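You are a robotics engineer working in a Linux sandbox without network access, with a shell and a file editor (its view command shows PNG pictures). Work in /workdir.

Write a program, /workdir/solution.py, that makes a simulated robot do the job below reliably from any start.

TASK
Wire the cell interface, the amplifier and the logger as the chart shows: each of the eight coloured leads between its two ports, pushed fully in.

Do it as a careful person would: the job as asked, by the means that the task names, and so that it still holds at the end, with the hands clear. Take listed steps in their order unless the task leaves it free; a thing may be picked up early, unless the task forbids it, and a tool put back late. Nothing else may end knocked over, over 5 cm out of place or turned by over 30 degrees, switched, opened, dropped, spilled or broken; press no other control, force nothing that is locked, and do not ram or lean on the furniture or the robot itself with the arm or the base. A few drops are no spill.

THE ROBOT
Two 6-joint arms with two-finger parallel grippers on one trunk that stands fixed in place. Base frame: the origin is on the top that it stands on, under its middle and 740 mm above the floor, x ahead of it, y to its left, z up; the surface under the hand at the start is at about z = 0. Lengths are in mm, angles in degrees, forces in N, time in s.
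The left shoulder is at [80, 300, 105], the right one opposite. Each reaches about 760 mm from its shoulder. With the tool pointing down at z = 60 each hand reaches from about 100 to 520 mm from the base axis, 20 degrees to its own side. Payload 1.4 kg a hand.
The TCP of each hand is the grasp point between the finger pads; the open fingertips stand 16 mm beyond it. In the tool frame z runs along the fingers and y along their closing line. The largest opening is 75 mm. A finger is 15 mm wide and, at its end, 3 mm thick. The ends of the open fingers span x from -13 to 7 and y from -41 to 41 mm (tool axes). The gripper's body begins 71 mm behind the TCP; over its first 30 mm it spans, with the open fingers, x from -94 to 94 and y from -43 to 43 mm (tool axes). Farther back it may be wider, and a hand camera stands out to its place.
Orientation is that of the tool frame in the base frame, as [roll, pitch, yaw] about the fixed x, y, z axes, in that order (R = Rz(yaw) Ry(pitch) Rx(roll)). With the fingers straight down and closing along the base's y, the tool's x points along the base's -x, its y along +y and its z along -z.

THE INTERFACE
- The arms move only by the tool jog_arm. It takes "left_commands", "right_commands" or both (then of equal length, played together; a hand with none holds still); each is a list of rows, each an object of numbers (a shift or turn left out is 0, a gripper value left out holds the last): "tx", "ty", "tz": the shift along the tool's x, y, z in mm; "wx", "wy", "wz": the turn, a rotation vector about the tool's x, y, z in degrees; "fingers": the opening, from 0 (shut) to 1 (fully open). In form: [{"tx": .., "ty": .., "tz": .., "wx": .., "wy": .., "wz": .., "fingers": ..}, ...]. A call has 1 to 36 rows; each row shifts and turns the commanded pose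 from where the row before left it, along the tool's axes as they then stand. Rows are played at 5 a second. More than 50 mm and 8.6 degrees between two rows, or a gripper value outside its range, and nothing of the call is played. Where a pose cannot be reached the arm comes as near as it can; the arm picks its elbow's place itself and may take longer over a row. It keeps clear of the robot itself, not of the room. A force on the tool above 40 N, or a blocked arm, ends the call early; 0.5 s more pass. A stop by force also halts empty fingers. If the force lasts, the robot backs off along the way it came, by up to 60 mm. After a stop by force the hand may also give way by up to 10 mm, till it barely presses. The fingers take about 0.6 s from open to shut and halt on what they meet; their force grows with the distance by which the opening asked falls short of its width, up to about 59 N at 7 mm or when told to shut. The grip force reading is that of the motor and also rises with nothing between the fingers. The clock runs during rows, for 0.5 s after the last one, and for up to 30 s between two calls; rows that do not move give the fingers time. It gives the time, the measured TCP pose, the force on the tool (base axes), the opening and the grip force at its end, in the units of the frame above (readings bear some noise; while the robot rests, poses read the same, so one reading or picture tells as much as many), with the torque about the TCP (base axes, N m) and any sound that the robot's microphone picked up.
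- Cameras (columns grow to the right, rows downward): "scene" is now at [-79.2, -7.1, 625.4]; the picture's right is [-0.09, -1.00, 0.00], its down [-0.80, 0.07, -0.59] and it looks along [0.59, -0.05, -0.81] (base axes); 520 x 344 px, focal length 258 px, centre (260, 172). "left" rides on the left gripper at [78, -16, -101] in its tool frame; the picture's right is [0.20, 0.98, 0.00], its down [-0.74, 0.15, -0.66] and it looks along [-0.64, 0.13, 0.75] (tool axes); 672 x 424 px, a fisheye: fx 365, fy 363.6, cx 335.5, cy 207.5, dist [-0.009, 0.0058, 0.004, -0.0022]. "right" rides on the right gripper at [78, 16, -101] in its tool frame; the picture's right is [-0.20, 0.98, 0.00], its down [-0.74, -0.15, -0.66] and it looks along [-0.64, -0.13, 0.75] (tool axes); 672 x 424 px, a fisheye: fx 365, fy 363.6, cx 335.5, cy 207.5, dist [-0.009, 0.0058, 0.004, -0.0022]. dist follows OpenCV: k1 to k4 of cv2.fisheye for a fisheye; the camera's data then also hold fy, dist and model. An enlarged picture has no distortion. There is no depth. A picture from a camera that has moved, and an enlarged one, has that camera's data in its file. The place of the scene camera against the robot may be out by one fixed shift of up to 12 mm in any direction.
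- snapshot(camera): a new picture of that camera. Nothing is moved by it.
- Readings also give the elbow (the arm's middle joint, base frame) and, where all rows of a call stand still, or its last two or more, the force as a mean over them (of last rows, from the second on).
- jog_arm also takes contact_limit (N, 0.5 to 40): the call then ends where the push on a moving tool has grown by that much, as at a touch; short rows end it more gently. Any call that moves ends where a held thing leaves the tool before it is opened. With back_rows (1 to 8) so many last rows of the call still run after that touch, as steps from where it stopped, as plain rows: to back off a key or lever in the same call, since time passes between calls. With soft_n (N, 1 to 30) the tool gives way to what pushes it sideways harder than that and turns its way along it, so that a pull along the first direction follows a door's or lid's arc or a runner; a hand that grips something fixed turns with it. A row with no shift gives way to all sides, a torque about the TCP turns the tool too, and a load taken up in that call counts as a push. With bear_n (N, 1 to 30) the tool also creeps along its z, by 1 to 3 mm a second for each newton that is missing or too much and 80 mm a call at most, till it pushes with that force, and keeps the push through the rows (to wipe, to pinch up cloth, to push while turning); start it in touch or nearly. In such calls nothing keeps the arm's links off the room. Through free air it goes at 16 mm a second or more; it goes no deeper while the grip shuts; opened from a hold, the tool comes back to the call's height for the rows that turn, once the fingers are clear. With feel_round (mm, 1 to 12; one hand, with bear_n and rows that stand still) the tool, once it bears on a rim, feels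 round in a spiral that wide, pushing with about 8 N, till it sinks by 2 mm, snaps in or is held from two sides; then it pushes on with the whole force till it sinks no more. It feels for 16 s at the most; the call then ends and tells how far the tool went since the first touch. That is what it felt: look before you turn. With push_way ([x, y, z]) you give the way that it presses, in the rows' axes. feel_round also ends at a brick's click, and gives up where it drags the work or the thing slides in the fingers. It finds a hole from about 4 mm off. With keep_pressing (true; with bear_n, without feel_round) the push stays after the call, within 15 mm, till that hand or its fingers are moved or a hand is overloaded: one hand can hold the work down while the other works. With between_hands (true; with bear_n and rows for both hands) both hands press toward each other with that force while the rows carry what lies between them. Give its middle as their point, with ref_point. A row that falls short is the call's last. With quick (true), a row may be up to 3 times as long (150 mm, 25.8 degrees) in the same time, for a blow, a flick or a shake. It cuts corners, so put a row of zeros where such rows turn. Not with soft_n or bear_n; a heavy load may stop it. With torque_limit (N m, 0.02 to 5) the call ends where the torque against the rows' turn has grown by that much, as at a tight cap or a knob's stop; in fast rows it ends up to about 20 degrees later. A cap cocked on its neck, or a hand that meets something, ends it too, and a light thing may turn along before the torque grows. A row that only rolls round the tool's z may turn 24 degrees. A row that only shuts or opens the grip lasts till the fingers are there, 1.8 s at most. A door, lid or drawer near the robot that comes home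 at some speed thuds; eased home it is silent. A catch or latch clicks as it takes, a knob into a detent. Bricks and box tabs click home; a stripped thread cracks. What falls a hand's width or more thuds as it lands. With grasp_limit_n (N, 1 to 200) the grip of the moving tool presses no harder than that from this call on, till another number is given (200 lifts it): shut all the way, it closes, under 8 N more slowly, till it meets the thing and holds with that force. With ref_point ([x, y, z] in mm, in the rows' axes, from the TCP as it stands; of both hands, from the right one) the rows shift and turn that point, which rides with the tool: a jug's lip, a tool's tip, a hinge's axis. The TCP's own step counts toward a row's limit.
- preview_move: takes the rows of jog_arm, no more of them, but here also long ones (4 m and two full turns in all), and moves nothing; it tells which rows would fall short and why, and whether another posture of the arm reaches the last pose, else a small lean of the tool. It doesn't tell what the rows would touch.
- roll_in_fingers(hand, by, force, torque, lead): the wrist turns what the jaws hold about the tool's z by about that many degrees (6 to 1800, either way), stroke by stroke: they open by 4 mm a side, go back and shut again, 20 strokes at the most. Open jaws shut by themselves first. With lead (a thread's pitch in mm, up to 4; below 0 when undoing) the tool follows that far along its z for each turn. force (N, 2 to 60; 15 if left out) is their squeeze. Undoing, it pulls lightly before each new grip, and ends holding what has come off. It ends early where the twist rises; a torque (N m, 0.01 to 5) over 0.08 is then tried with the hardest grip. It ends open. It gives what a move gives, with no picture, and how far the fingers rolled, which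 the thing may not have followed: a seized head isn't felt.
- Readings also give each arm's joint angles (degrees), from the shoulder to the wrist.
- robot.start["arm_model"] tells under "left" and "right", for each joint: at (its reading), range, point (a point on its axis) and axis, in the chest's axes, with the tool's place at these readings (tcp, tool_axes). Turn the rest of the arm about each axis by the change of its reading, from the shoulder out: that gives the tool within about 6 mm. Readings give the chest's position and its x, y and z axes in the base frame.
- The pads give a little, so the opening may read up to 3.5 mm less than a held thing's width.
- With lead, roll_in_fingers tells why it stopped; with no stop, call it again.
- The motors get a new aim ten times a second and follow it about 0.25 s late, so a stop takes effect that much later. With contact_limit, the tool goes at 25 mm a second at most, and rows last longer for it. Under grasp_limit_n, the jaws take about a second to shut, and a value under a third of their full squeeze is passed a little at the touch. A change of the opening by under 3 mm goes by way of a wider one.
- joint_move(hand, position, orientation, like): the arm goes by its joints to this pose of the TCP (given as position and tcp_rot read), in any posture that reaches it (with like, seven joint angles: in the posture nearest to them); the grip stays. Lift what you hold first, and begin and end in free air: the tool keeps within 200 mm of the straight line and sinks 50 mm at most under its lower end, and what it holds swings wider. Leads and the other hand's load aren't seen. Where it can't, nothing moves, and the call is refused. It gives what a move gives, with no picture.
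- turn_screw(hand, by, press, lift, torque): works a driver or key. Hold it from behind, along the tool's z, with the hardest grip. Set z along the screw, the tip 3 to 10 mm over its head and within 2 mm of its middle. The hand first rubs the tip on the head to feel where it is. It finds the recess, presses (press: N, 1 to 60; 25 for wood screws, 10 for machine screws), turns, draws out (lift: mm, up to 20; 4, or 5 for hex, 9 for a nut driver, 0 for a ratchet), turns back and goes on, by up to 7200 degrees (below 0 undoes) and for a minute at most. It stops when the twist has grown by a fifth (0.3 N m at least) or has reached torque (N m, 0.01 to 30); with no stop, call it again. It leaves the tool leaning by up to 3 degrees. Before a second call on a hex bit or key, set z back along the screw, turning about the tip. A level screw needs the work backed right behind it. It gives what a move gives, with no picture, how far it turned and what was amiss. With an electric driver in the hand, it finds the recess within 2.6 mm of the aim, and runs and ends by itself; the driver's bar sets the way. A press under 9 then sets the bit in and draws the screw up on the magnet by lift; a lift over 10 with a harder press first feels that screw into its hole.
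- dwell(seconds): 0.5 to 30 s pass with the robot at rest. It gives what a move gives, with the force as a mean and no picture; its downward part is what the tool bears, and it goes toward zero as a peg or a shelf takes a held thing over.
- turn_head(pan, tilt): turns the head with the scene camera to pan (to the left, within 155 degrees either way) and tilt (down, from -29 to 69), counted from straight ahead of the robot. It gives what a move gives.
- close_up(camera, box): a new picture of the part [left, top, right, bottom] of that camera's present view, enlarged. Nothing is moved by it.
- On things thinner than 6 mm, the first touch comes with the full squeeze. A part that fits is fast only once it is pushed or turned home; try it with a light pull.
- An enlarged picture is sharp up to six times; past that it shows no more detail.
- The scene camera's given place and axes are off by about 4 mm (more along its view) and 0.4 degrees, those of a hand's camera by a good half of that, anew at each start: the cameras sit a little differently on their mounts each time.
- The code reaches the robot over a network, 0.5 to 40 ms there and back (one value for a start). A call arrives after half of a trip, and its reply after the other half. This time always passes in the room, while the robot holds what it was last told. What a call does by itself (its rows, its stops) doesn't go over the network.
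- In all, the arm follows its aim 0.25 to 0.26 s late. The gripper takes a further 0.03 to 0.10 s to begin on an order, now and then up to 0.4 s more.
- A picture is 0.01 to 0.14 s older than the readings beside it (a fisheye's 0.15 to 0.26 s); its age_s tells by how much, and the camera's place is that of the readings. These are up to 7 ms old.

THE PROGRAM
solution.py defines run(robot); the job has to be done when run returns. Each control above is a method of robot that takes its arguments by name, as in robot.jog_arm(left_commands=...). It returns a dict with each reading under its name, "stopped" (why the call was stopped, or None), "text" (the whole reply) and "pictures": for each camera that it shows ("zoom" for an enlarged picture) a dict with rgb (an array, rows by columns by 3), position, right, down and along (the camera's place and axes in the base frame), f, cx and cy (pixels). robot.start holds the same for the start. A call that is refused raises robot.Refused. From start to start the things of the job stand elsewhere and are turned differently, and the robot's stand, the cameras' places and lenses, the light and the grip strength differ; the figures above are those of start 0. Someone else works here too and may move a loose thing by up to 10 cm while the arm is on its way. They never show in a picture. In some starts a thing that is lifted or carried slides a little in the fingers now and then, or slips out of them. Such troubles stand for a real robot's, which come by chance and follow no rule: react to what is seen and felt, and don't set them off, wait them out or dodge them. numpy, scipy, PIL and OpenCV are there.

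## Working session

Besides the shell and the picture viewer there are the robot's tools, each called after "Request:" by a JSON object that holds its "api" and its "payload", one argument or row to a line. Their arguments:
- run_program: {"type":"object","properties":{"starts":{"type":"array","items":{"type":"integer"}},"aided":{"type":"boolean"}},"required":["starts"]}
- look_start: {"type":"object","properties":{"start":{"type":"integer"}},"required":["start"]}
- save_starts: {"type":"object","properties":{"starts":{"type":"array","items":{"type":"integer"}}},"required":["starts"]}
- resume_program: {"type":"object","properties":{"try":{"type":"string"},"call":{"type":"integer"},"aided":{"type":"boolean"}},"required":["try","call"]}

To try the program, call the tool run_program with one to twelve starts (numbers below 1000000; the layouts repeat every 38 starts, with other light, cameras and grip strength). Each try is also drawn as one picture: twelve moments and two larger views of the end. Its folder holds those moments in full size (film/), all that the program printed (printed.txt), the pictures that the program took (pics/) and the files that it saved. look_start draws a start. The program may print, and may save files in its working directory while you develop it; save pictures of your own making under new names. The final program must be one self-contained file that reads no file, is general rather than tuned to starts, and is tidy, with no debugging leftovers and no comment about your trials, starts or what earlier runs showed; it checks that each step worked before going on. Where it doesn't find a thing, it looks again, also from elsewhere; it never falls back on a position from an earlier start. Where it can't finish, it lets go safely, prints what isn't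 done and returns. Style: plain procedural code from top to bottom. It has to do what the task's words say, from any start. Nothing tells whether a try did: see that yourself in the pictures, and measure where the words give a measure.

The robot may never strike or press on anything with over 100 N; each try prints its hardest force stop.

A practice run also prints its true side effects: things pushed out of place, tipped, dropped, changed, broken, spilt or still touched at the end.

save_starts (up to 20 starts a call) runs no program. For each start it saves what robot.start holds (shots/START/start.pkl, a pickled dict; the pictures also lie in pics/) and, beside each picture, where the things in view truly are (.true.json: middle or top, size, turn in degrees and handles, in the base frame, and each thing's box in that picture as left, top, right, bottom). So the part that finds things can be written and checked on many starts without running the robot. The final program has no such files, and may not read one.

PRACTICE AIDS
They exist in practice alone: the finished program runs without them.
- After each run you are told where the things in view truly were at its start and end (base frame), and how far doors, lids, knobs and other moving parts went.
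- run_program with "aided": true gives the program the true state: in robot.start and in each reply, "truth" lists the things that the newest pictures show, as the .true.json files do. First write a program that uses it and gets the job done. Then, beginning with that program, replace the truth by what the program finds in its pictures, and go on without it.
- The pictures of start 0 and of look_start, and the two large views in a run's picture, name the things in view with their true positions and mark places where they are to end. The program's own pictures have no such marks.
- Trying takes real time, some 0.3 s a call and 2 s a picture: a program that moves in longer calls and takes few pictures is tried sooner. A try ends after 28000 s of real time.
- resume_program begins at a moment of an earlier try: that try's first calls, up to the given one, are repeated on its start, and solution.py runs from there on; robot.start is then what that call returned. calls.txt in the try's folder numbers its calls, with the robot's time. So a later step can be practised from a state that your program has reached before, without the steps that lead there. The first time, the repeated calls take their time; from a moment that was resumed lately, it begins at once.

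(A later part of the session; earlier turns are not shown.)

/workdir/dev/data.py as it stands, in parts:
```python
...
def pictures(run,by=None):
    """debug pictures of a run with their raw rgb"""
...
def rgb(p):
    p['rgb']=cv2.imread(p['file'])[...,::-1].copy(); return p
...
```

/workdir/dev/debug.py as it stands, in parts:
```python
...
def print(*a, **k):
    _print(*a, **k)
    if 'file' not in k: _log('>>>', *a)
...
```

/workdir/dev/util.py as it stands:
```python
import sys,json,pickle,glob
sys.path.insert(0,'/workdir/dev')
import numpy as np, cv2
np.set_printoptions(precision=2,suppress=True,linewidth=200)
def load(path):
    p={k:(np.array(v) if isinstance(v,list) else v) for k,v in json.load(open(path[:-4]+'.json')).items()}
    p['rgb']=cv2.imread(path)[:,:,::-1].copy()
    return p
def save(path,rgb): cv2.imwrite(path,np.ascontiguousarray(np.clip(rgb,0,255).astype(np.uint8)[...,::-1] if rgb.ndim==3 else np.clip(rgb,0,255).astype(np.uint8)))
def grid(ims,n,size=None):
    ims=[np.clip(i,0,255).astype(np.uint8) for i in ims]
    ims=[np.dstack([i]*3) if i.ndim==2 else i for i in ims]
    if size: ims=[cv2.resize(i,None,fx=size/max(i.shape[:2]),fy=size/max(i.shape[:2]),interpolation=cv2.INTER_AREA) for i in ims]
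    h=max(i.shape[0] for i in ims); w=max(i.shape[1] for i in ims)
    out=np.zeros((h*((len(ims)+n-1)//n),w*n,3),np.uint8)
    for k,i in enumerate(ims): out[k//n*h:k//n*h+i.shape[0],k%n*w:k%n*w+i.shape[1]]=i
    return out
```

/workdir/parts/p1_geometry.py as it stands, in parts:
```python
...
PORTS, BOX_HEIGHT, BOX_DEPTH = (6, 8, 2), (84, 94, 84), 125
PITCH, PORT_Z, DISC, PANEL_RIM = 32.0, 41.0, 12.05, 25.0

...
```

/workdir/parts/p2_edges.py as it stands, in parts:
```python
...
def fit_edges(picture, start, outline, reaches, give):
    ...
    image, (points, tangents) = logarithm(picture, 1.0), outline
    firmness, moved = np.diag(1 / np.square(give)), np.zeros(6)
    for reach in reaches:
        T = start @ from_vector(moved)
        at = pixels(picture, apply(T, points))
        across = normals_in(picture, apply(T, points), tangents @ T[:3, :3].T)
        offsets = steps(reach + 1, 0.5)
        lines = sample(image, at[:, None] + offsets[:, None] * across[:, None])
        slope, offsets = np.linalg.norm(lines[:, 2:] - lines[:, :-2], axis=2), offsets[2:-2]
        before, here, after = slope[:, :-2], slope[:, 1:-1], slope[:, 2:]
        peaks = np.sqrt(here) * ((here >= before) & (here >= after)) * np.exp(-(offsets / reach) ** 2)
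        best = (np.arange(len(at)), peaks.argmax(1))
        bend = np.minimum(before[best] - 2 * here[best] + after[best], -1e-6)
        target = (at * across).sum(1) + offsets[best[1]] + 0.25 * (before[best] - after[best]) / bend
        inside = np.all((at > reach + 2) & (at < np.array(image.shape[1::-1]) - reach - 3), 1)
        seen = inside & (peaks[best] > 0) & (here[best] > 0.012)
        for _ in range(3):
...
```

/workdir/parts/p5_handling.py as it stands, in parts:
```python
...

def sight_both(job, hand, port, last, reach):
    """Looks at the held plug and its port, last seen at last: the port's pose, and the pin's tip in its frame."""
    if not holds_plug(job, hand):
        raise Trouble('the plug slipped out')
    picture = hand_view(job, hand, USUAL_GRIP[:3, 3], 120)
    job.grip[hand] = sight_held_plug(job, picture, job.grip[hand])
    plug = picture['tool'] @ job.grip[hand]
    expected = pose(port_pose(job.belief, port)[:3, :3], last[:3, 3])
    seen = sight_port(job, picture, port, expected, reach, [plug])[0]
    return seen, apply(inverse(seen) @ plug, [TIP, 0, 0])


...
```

View /workdir/tmp/a.jpg

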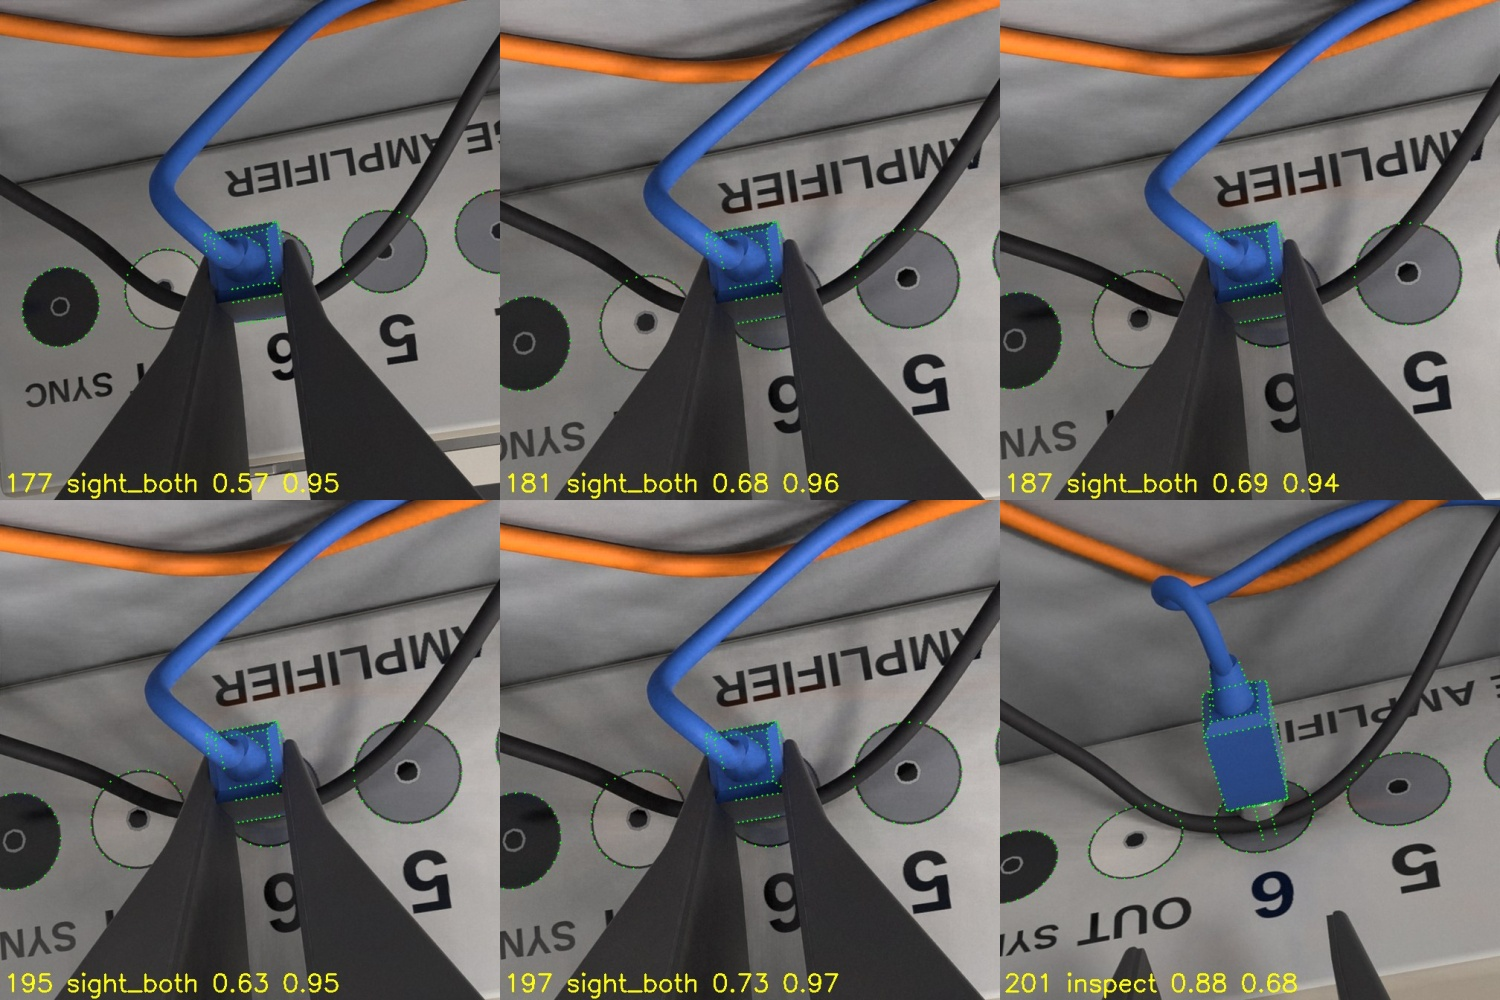

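```bash
cd /workdir; sed -n '/-> s3 white/,/-> s4/p' runs/016_start12/log.txt | cut -c1-150 | head -30;  sed -n '/-> s4 black/,/-> s5/p' runs/016_start6/log.txt | cut -c1-150; python - <<'EOF'
import sys,glob,pickle,cv2
sys.path.insert(0,'/workdir/dev')
from util import *
def pic(d,c):
    for f in sorted(glob.glob(d+'/d*.pkl')):
        p=pickle.load(open(f,'rb'))
        if p['call']>=c: return cv2.imread(glob.glob(f[:-4]+'_*.jpg')[0])[...,::-1]
save('/workdir/tmp/a.jpg',grid([pic('runs/016_start0',171),pic('runs/016_start12',83),pic('runs/016_start12',89),pic('runs/016_start12',95),pic('runs/016_start6',122),pic('runs/016_start6',130)],3,500))
EOF
```

```text
[81 t88]    -> s3 white [288. 114.] -81 left grasp 0 42 cost 687 port (1, 6) via [] cpu 8.0
[83 t101]   lying off [-2.5 -3.7  1.  -0.5  0.4 -6.9] score 0.66
[86 t107]   shut 12.8 off [ 0.7 -0.7 -0.3] z 8.0
[89 t112]   port (1, 6) off [-1.  -0.3 -0.3  0.1 -0.2  0.6] share 1.00
[89 t112]   tip [-22.4   1.4  13.9] rot [-0.5  1.5 -0.7] slip [ 0.  -0.5 -1.2  1.2] sh 0.60 1.00
[91 t114]   tip [-5.4 -0.5 -0.7] rot [-0.5  0.2 -0.1] slip [ 0.5  0.1 -0.1  0.1] sh 0.60 1.00
[92 t116]   PRESS 6 1.5  read [ 4.1  1.4 -1.3] [ 0.5  0.8 -0.2] F [-4.6  3.6 -0.4]
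[93 t116]   tip [ 0.9  0.1 -0.8] rot [ 0.7  0.9 -0.4] slip [-1.7 -0.3  0.3  0.1] sh 0.58 1.00
[95 t118]   tip [ 0.5  0.2 -1. ] rot [ 0.1 -0.1  0.3] slip [ 0.9  0.2 -0.2 -0.1] sh 0.61 1.00
[96 t120]   PRESS 6 1.5  read [ 4.1  2.7 -1.4] [0.7 0.8 0. ] F [-4.6  1.2  0.3]
[97 t120]   tip [ 1.9  0.4 -0.9] rot [ 0.4  0.6 -0.3] slip [ 0.7  0.2 -0.1 -0.2] sh 0.64 1.00
[99 t121]   tip [-2.   1.9 -0.9] rot [-0.   0.5  0.3] slip [ 0.2  0.  -0.1  0.2] sh 0.62 1.00
[101 t123]   tip [-4.7  0.9  0. ] rot [0.2 0.1 0. ] slip [-0.2 -0.   0.   0. ] sh 0.65 1.00
[102 t125]   PRESS 6 1.5  read [2.5 1.4 0.1] [ 0.5  0.8 -0.5] F [-6.4  4.   1.4]
[103 t125]   tip [-1.3 -2.1  0.8] rot [ 0.5  0.6 -1.2] slip [-0.  -0.   0.  -0.1] sh 0.61 1.00
[105 t126]   tip [-1.2  2.  -1.3] rot [0.3 0.2 0.4] slip [ 0.1 -0.  -0.   0.1] sh 0.61 1.00
[107 t128]   tip [-3.5  0.6  0.7] rot [ 0.2 -0.   0.1] slip [-0.1 -0.   0.   0. ] sh 0.63 1.00
[108 t129]   PRESS 6 1.5  read [2.4 1.5 0.4] [ 0.3  0.6 -0.5] F [-5.3  3.   0.2]
[109 t129]   tip [-1.  -1.7  1.2] rot [-0.1  0.6 -1.1] slip [ 0.3  0.1 -0.  -0. ] sh 0.65 1.00
[111 t131]   tip [-2.4  2.3 -0.6] rot [0.1 0.  0.5] slip [-0.5 -0.1  0.1  0.2] sh 0.64 1.00
[112 t133]   PRESS 6 1.5  read [ 3.7  2.6 -1.2] [0.5 0.4 0. ] F [-2.3  1.6 -1.2]
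[113 t133]   tip [ 0.9  0.1 -0.9] rot [ 0.6  0.3 -0.5] slip [ 0.3  0.  -0.  -0.2] sh 0.60 1.00
[115 t135]   tip [-1.7  1.2  0.2] rot [0.2 0.1 0.3] slip [-0.2 -0.  -0.   0.2] sh 0.61 1.00
[116 t136]   PRESS 6 1.5  read [ 3.9  2.2 -1.2] [0.3 0.5 0.2] F [-2.5  3.9 -0.9]
[117 t136]   tip [ 1.  0. -1.] rot [ 0.1  0.4 -0.2] slip [ 0.1  0.  -0.  -0. ] sh 0.63 1.00
[119 t138]   tip [-3.   2.4 -0.9] rot [-0.2  0.4  0.6] slip [ 0.4  0.1 -0.1  0. ] sh 0.62 1.00
[120 t140]   PRESS 6 1.5  read [ 3.4  3.  -0.3] [0.8 0.6 0.1] F [-4.4  1.9 -0.1]
[121 t140]   tip [-0.4  0.4  0.1] rot [ 0.9  0.6 -0.4] slip [-0.4 -0.1  0.1 -0.1] sh 0.59 1.00
[121 t140] >>> white lead: the pin does not find the hole
[135 t152] == step 4 seated 1 plugs blu(362,-8,87|1.76) blu(332,-362,-93|1.73) ora(366,71,78|1.74) ora(300,-276,-99|1.68) gre(198,-101,105|1.85) gre(3
[115 t128]    -> s4 black [ 280. -133.] 90 right grasp 0 42 cost 568 port (1, 7) via [] cpu 5.7
[117 t139]   lying off [ 0.2  0.3 -0.3  0.1 -0.3  1.5] score 0.66
[120 t144]   shut 12.8 off [-1.   0.4  0.2] z 6.7
[123 t149]   port (1, 7) off [-0.3  0.1 -0.8 -0.2  0.1 -0.4] share 1.00
[123 t149]   tip [-21.9  -0.7  14.4] rot [-0.2  0.1  0.8] slip [ 0.  -0.9 -0.6  0. ] sh 0.68 1.00
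[125 t151]   tip [-7.6 -0.1  0.7] rot [ 0.7  0.4 -0.7] slip [-0.  0.  0. -0.] sh 0.65 0.71
[126 t154]   PRESS 6 1.5  read [ 4.8 -0.6  0.5] [ 0.1  0.4 -0.2] F [-9.   0.5  4.8]
[127 t154]   tip [ 4.4 -0.1  0.6] rot [-0.8  0.2  0.2] slip [ 0.  0.  0. -0.] sh 0.65 0.71
[128 t155]   PRESS 11 5 SNAP read [10.3 -0.2  0.9] [-0.   0.3 -0. ] F [-15.7   0.1  10.3]
[129 t155]   tip [ 9.7 -0.1  0.9] rot [ 0.6  0.  -0.5] slip [-0.   0.   0.  -0.1] sh 0.66 0.78
[130 t157]   PRESS 14.7 5  read [10.1 -0.6 -1.1] [ 0.   1.3 -0. ] F [-21.8   0.6  15.5]
[131 t157]   tip [ 9.6 -0.6  0.5] rot [ 0.6  0.9 -0.3] slip [ 0.   0.   0.  -0.2] sh 0.65 0.65
[132 t158]   PRESS 13.7 0  read [9.2 0.1 0. ] [0.2 0.9 0.3] F [-5.7 -1.  11.5]
[133 t158]   tip [9.7 0.  0.9] rot [0.8 0.3 0.2] slip [ 0.1  0.  -0.  -0.3] sh 0.66 0.75
[137 t163]   port (1, 7) off [-1.5 -0.  -1.2 -0.2 -1.  -0.4] share 0.87
[137 t163]   seated (1, 7) depth 13.65 score 0.61 [-0.3  0.1 -0.7  1.1 -0.1]
[147 t167] == step 5 seated 3 plugs bla(237,-504,-90|1.76)
[147 t167]    -> s5 black [ 237. -504.] -90 right grasp 0 42 cost 36 port (2, 1) via [] cpu 2.0
```

View /workdir/tmp/a.jpg

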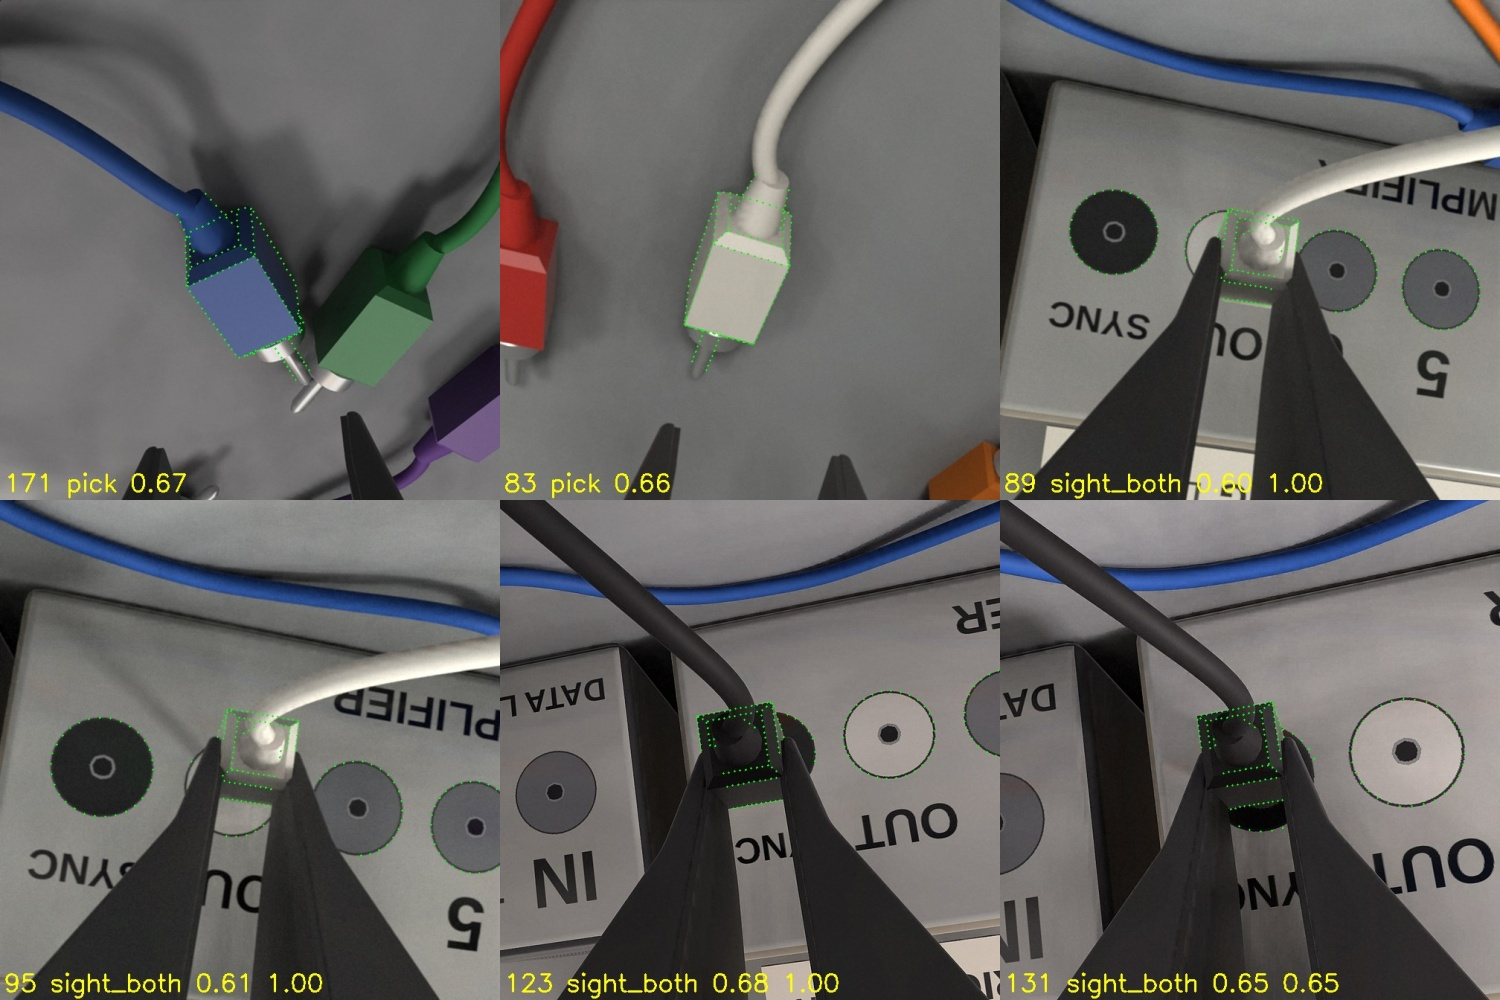

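```bash
cd /workdir; cat dev/data.py; cat dev/util.py | head -40; cat dev/t_rad.py | head -40
```

```text
import sys,glob,pickle,os,json
sys.path.insert(0,'/workdir/dev')
from util import *
from types import SimpleNamespace
def parts():
    g={}; exec(''.join(open(f).read() for f in sorted(glob.glob('/workdir/parts/p*.py'))),g); return g
def pictures(run,by=None):
    """debug pictures of a run with their raw rgb"""
    zs={}
    for f in glob.glob(run+'/pics/*_zoom.json'):
        j=json.load(open(f)); zs.setdefault((tuple(np.round(j['position'],1)),tuple(np.round(j['along'],3))),[]).append(f[:-5]+'.png')
    out=[]; used={}
    for f in sorted(glob.glob(run+'/d*.pkl')):
        p=pickle.load(open(f,'rb'))
        if by and p['by'] not in by: continue
        key=(tuple(np.round(p['position'],1)),tuple(np.round(p['along'],3)))
        if key not in zs: continue
        p['file']=sorted(zs[key])[0]; p['run']=run; out.append(p)
    return out
def rgb(p):
    p['rgb']=cv2.imread(p['file'])[...,::-1].copy(); return p
def bright(im,to=110): return (im*min(4,to/np.median(im))).clip(0,255).astype(np.uint8)
import sys,json,pickle,glob
sys.path.insert(0,'/workdir/dev')
import numpy as np, cv2
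np.set_printoptions(precision=2,suppress=True,linewidth=200)
def load(path):
    p={k:(np.array(v) if isinstance(v,list) else v) for k,v in json.load(open(path[:-4]+'.json')).items()}
    p['rgb']=cv2.imread(path)[:,:,::-1].copy()
    return p
def save(path,rgb): cv2.imwrite(path,np.ascontiguousarray(np.clip(rgb,0,255).astype(np.uint8)[...,::-1] if rgb.ndim==3 else np.clip(rgb,0,255).astype(np.uint8)))
def grid(ims,n,size=None):
    ims=[np.clip(i,0,255).astype(np.uint8) for i in ims]
    ims=[np.dstack([i]*3) if i.ndim==2 else i for i in ims]
    if size: ims=[cv2.resize(i,None,fx=size/max(i.shape[:2]),fy=size/max(i.shape[:2]),interpolation=cv2.INTER_AREA) for i in ims]
    h=max(i.shape[0] for i in ims); w=max(i.shape[1] for i in ims)
    out=np.zeros((h*((len(ims)+n-1)//n),w*n,3),np.uint8)
    for k,i in enumerate(ims): out[k//n*h:k//n*h+i.shape[0],k%n*w:k%n*w+i.shape[1]]=i
    return out
from util import *
for n in ('p1_geometry','p2_edges'): exec(open(f'/workdir/parts/{n}.py').read())
L=pickle.load(open('/workdir/runs/006_start0/log.pkl','rb'))[:24]
obs=[o for o in pickle.load(open('/workdir/data/obs0.pkl','rb')) if o[4]>0.7]
B=[level_pose([378,237,40],6.6),level_pose([412,15,40],0.5),level_pose([414,-271,40],.5)]
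# same-view pairs: relative tilt of the two boxes for several radii
for ry,rz in ((12,12),(11.9,11.9),(11.8,11.8),(11.9,11.8),(11.8,11.9),(12,11.8)):
    out=[];fits={}
    for i,b,Z,I,share in obs:
        p=dict(L[i][1],pose=np.eye(4)); P,N=disc_outline(PORTS[b]); mid=-32*np.repeat(np.arange(PORTS[b]),40)
        P=np.c_[P[:,0],mid+(P[:,1]-mid)*ry/12,P[:,2]*rz/12]
        T,I,sh=fit_edges(p,Z,(P,N),(3,2,2),(15,15,15,5,5,5)); fits[i,b]=T; out.append((b,sh))
    print(ry,rz,[round(np.mean([s for b,s in out if b==k]),3) for k in range(3)])
    for i,b in fits:
        if (i,b+1) in fits: print('   ',i,b,to_vector(inverse(fits[i,b])@fits[i,b+1]))
# radial profile
for b in (0,1):
  for i,bb,Z,I,share in obs:
    if bb==b and i in (4,10):
        p=dict(L[i][1],pose=np.eye(4))
        for k in (2,):
          for a in (0,90,180,270):
            r=np.arange(11,12.6,.1); aa=np.radians(a+steps(15,3))
            P=np.dstack([0*np.outer(aa,r),-32*k+np.outer(np.cos(aa),r),np.outer(np.sin(aa),r)])
            print(b,k,a,sample(p['rgb'].mean(2).astype(np.float32),pixels(p,apply(Z,P))).mean(0).round().astype(int))
```

```bash
cd /workdir; cat > dev/t_pol.py <<'EOF'
from data import *
src=''.join(open(f).read() for f in sorted(glob.glob('/workdir/parts/p*.py')))
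def variant(kind,disc):
    s=src
    if kind:
        s=s.replace("slope, offsets = np.linalg.norm(lines[:, 2:] - lines[:, :-2], axis=2), offsets[2:-2]",
         "mid=at.mean(0); slope, offsets = np.maximum(SGN*(lines[:, 2:] - lines[:, :-2]).mean(2)*1.7,0), offsets[2:-2]").replace('SGN',str(kind))
    s=s.replace('41.0, 12.05','41.0, %f'%disc)
    g={}; exec(s,g); return g
V={'old':variant(0,12.05),'+':variant(1,12.1),'-':variant(-1,12.1)}
res={k:[] for k in V}
for run in sorted(glob.glob('/workdir/runs/016_*')):
    first=None
    for p in pictures(run,['sight_both']):
        a=[x for x in p.get('args',[]) if x[0]=='sight_port']
        if not a: continue
        _,(port,exp,reach,plugs),st=a[0]
        if reach==9: first={}; n=0
        elif reach!=5 or n>=1: continue
        else: n+=1
        rgb(p); job=SimpleNamespace(**st); out=[]
        for k,g in V.items():
            f0=g['fit_edges']; sh=[0]
            def fe(*a): r=f0(*a); sh[0]=r[2]; return r
            g['fit_edges']=fe
            try: T=g['sight_port'](job,p,port,exp,reach,plugs)[0]
            except Exception as e: T=exp
            g['fit_edges']=f0
            if reach==9: first[k]=T
            else: d=(g['inverse'](first[k])@T)[:3,3]; res[k].append(d); out.append('%s %s %.2f %.1f'%(k,d.round(1),sh[0],(g['inverse'](first['old'])@first[k])[0,3]))
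        if out: print(run[-7:],port,p['camera'][0],' | '.join(out))
for k in res: print(k,np.mean(res[k],0),np.std(res[k],0))
EOF
python dev/t_pol.py
```

```text
_start0 (0, 0) l old [-0.2 -0.  -0.5] 1.00 0.0 | + [-0.3 -0.  -0.4] 1.00 0.4 | - [-1.5 -0.1  0.2] 0.73 8.4
_start0 (1, 1) l old [ 0.4 -0.7 -0.6] 1.00 0.0 | + [ 0.4 -0.8 -0.6] 1.00 0.1 | - [ 3.1 -0.7 -0.9] 0.48 -0.1
_start0 (0, 4) r old [1.2 0.3 0. ] 1.00 0.0 | + [1.3 0.3 0. ] 1.00 0.1 | - [ 1.4  0.8 -0.3] 0.41 2.3
_start0 (1, 5) r old [ 0.5 -1.5 -0.3] 0.96 0.0 | + [ 0.6 -1.5 -0.3] 0.91 0.0 | - [-1.2  1.7  0.2] 0.32 1.2
_start1 (1, 5) r old [ 0.4 -1.4 -0.4] 1.00 0.0 | + [ 0.4 -1.4 -0.5] 1.00 0.0 | - [-1.3  0.8  0.3] 0.31 1.3
_start1 (0, 4) r old [-0.1 -0.  -0.2] 1.00 0.0 | + [-0.   0.  -0.2] 1.00 0.0 | - [ 2.2 -0.5 -1. ] 0.50 0.3
_start1 (1, 2) r old [-0.2  0.2 -0.1] 1.00 0.0 | + [-0.1  0.2 -0.2] 1.00 0.0 | - [-0.2 -0.8  0.1] 0.35 0.2
_start1 (0, 3) r old [-0.2  0.  -0.5] 1.00 0.0 | + [-0.2  0.  -0.5] 1.00 -0.0 | - [-3.2 -0.3  1.1] 0.28 3.3
start12 (2, 1) r old [-0.1 -0.3 -0.3] 1.00 0.0 | + [ 0.  -0.3 -0.3] 1.00 0.4 | - [-1.5 -0.3  1. ] 0.90 9.2
start12 (1, 6) l old [ 0.1  0.6 -0.1] 1.00 0.0 | + [ 0.2  0.5 -0.1] 0.98 0.2 | - [-1.  -0.3 -0.3] 0.30 1.0
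start12 (1, 2) r old [ 1.4 -1.9  0. ] 1.00 0.0 | + [ 1.5 -1.8  0. ] 0.99 -0.0 | - [-0.9  1.1  0.9] 0.34 0.9
start12 (0, 3) l old [ 0.   0.  -0.1] 1.00 0.0 | + [ 0.   0.  -0.1] 1.00 -0.0 | - [-0.6  1.4  0.2] 0.34 0.6
_start2 (1, 0) r old [ 0.2 -2.3 -0.5] 1.00 0.0 | + [ 0.6 -2.5 -0.6] 1.00 0.4 | - [-4.  -1.8  0.5] 0.41 6.5
_start2 (0, 1) r old [0.1 0.3 1.2] 1.00 0.0 | + [0.2 0.3 1.2] 1.00 0.1 | - [-0.3  0.6  1.6] 0.47 2.8
_start2 (1, 5) r old [ 0.2 -1.3 -0.5] 1.00 0.0 | + [ 0.2 -1.3 -0.5] 1.00 0.0 | - [ 0.2  0.7 -0.1] 0.28 -0.2
_start2 (0, 4) r old [-0.1  0.2 -0. ] 1.00 0.0 | + [-0.   0.2 -0. ] 1.00 0.1 | - [3.4 0.8 0.2] 0.47 -0.7
start36 (0, 0) l old [ 0.6 -1.5 -0.2] 1.00 0.0 | + [ 0.7 -1.5 -0.2] 1.00 0.3 | - [ 7.4 -1.6 -1.8] 0.75 0.6
start36 (1, 1) l old [ 0.5 -0.  -0.4] 1.00 0.0 | + [ 0.6 -0.1 -0.4] 1.00 -0.0 | - [ 1.6 -0.4 -0.9] 0.42 -0.0
start36 (1, 7) r old [ 3.3 -0.  -1.2] 0.73 0.0 | + [ 0.3 -0.  -0.8] 0.94 0.4 | - [ 8.4 -0.8 -3.1] 0.73 -0.2
start36 (2, 1) l old [-0.7 -0.3 -0.4] 1.00 0.0 | + [-0.6 -0.2 -0.4] 1.00 0.4 | - [-3.  -0.8 -0.2] 0.67 4.4
_start6 (1, 0) r old [ 0.4 -0.9 -0.2] 1.00 0.0 | + [ 0.8 -0.9 -0.3] 1.00 0.3 | - [ 2.6 -0.1  0.4] 0.42 0.2
_start6 (0, 1) r old [0.1 0.6 0.7] 1.00 0.0 | + [0.1 0.7 0.7] 1.00 0.1 | - [-0.3  0.9  1.1] 0.42 2.6
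_start6 (1, 7) r old [ 3.4  1.1 -0.8] 0.71 0.0 | + [ 0.2  0.9 -0.4] 1.00 0.3 | - [-0.9  0.8  0.5] 0.74 9.1
_start6 (2, 1) r old [ 0.1  0.1 -0.5] 1.00 0.0 | + [ 0.5  0.1 -0.6] 1.00 0.2 | - [-0.5 -0.   1.1] 0.89 7.7
old [ 0.47 -0.37 -0.24] [0.97 0.85 0.47]
+ [ 0.31 -0.37 -0.22] [0.46 0.86 0.42]
- [0.41 0.05 0.02] [2.93 0.89 1.02]
```

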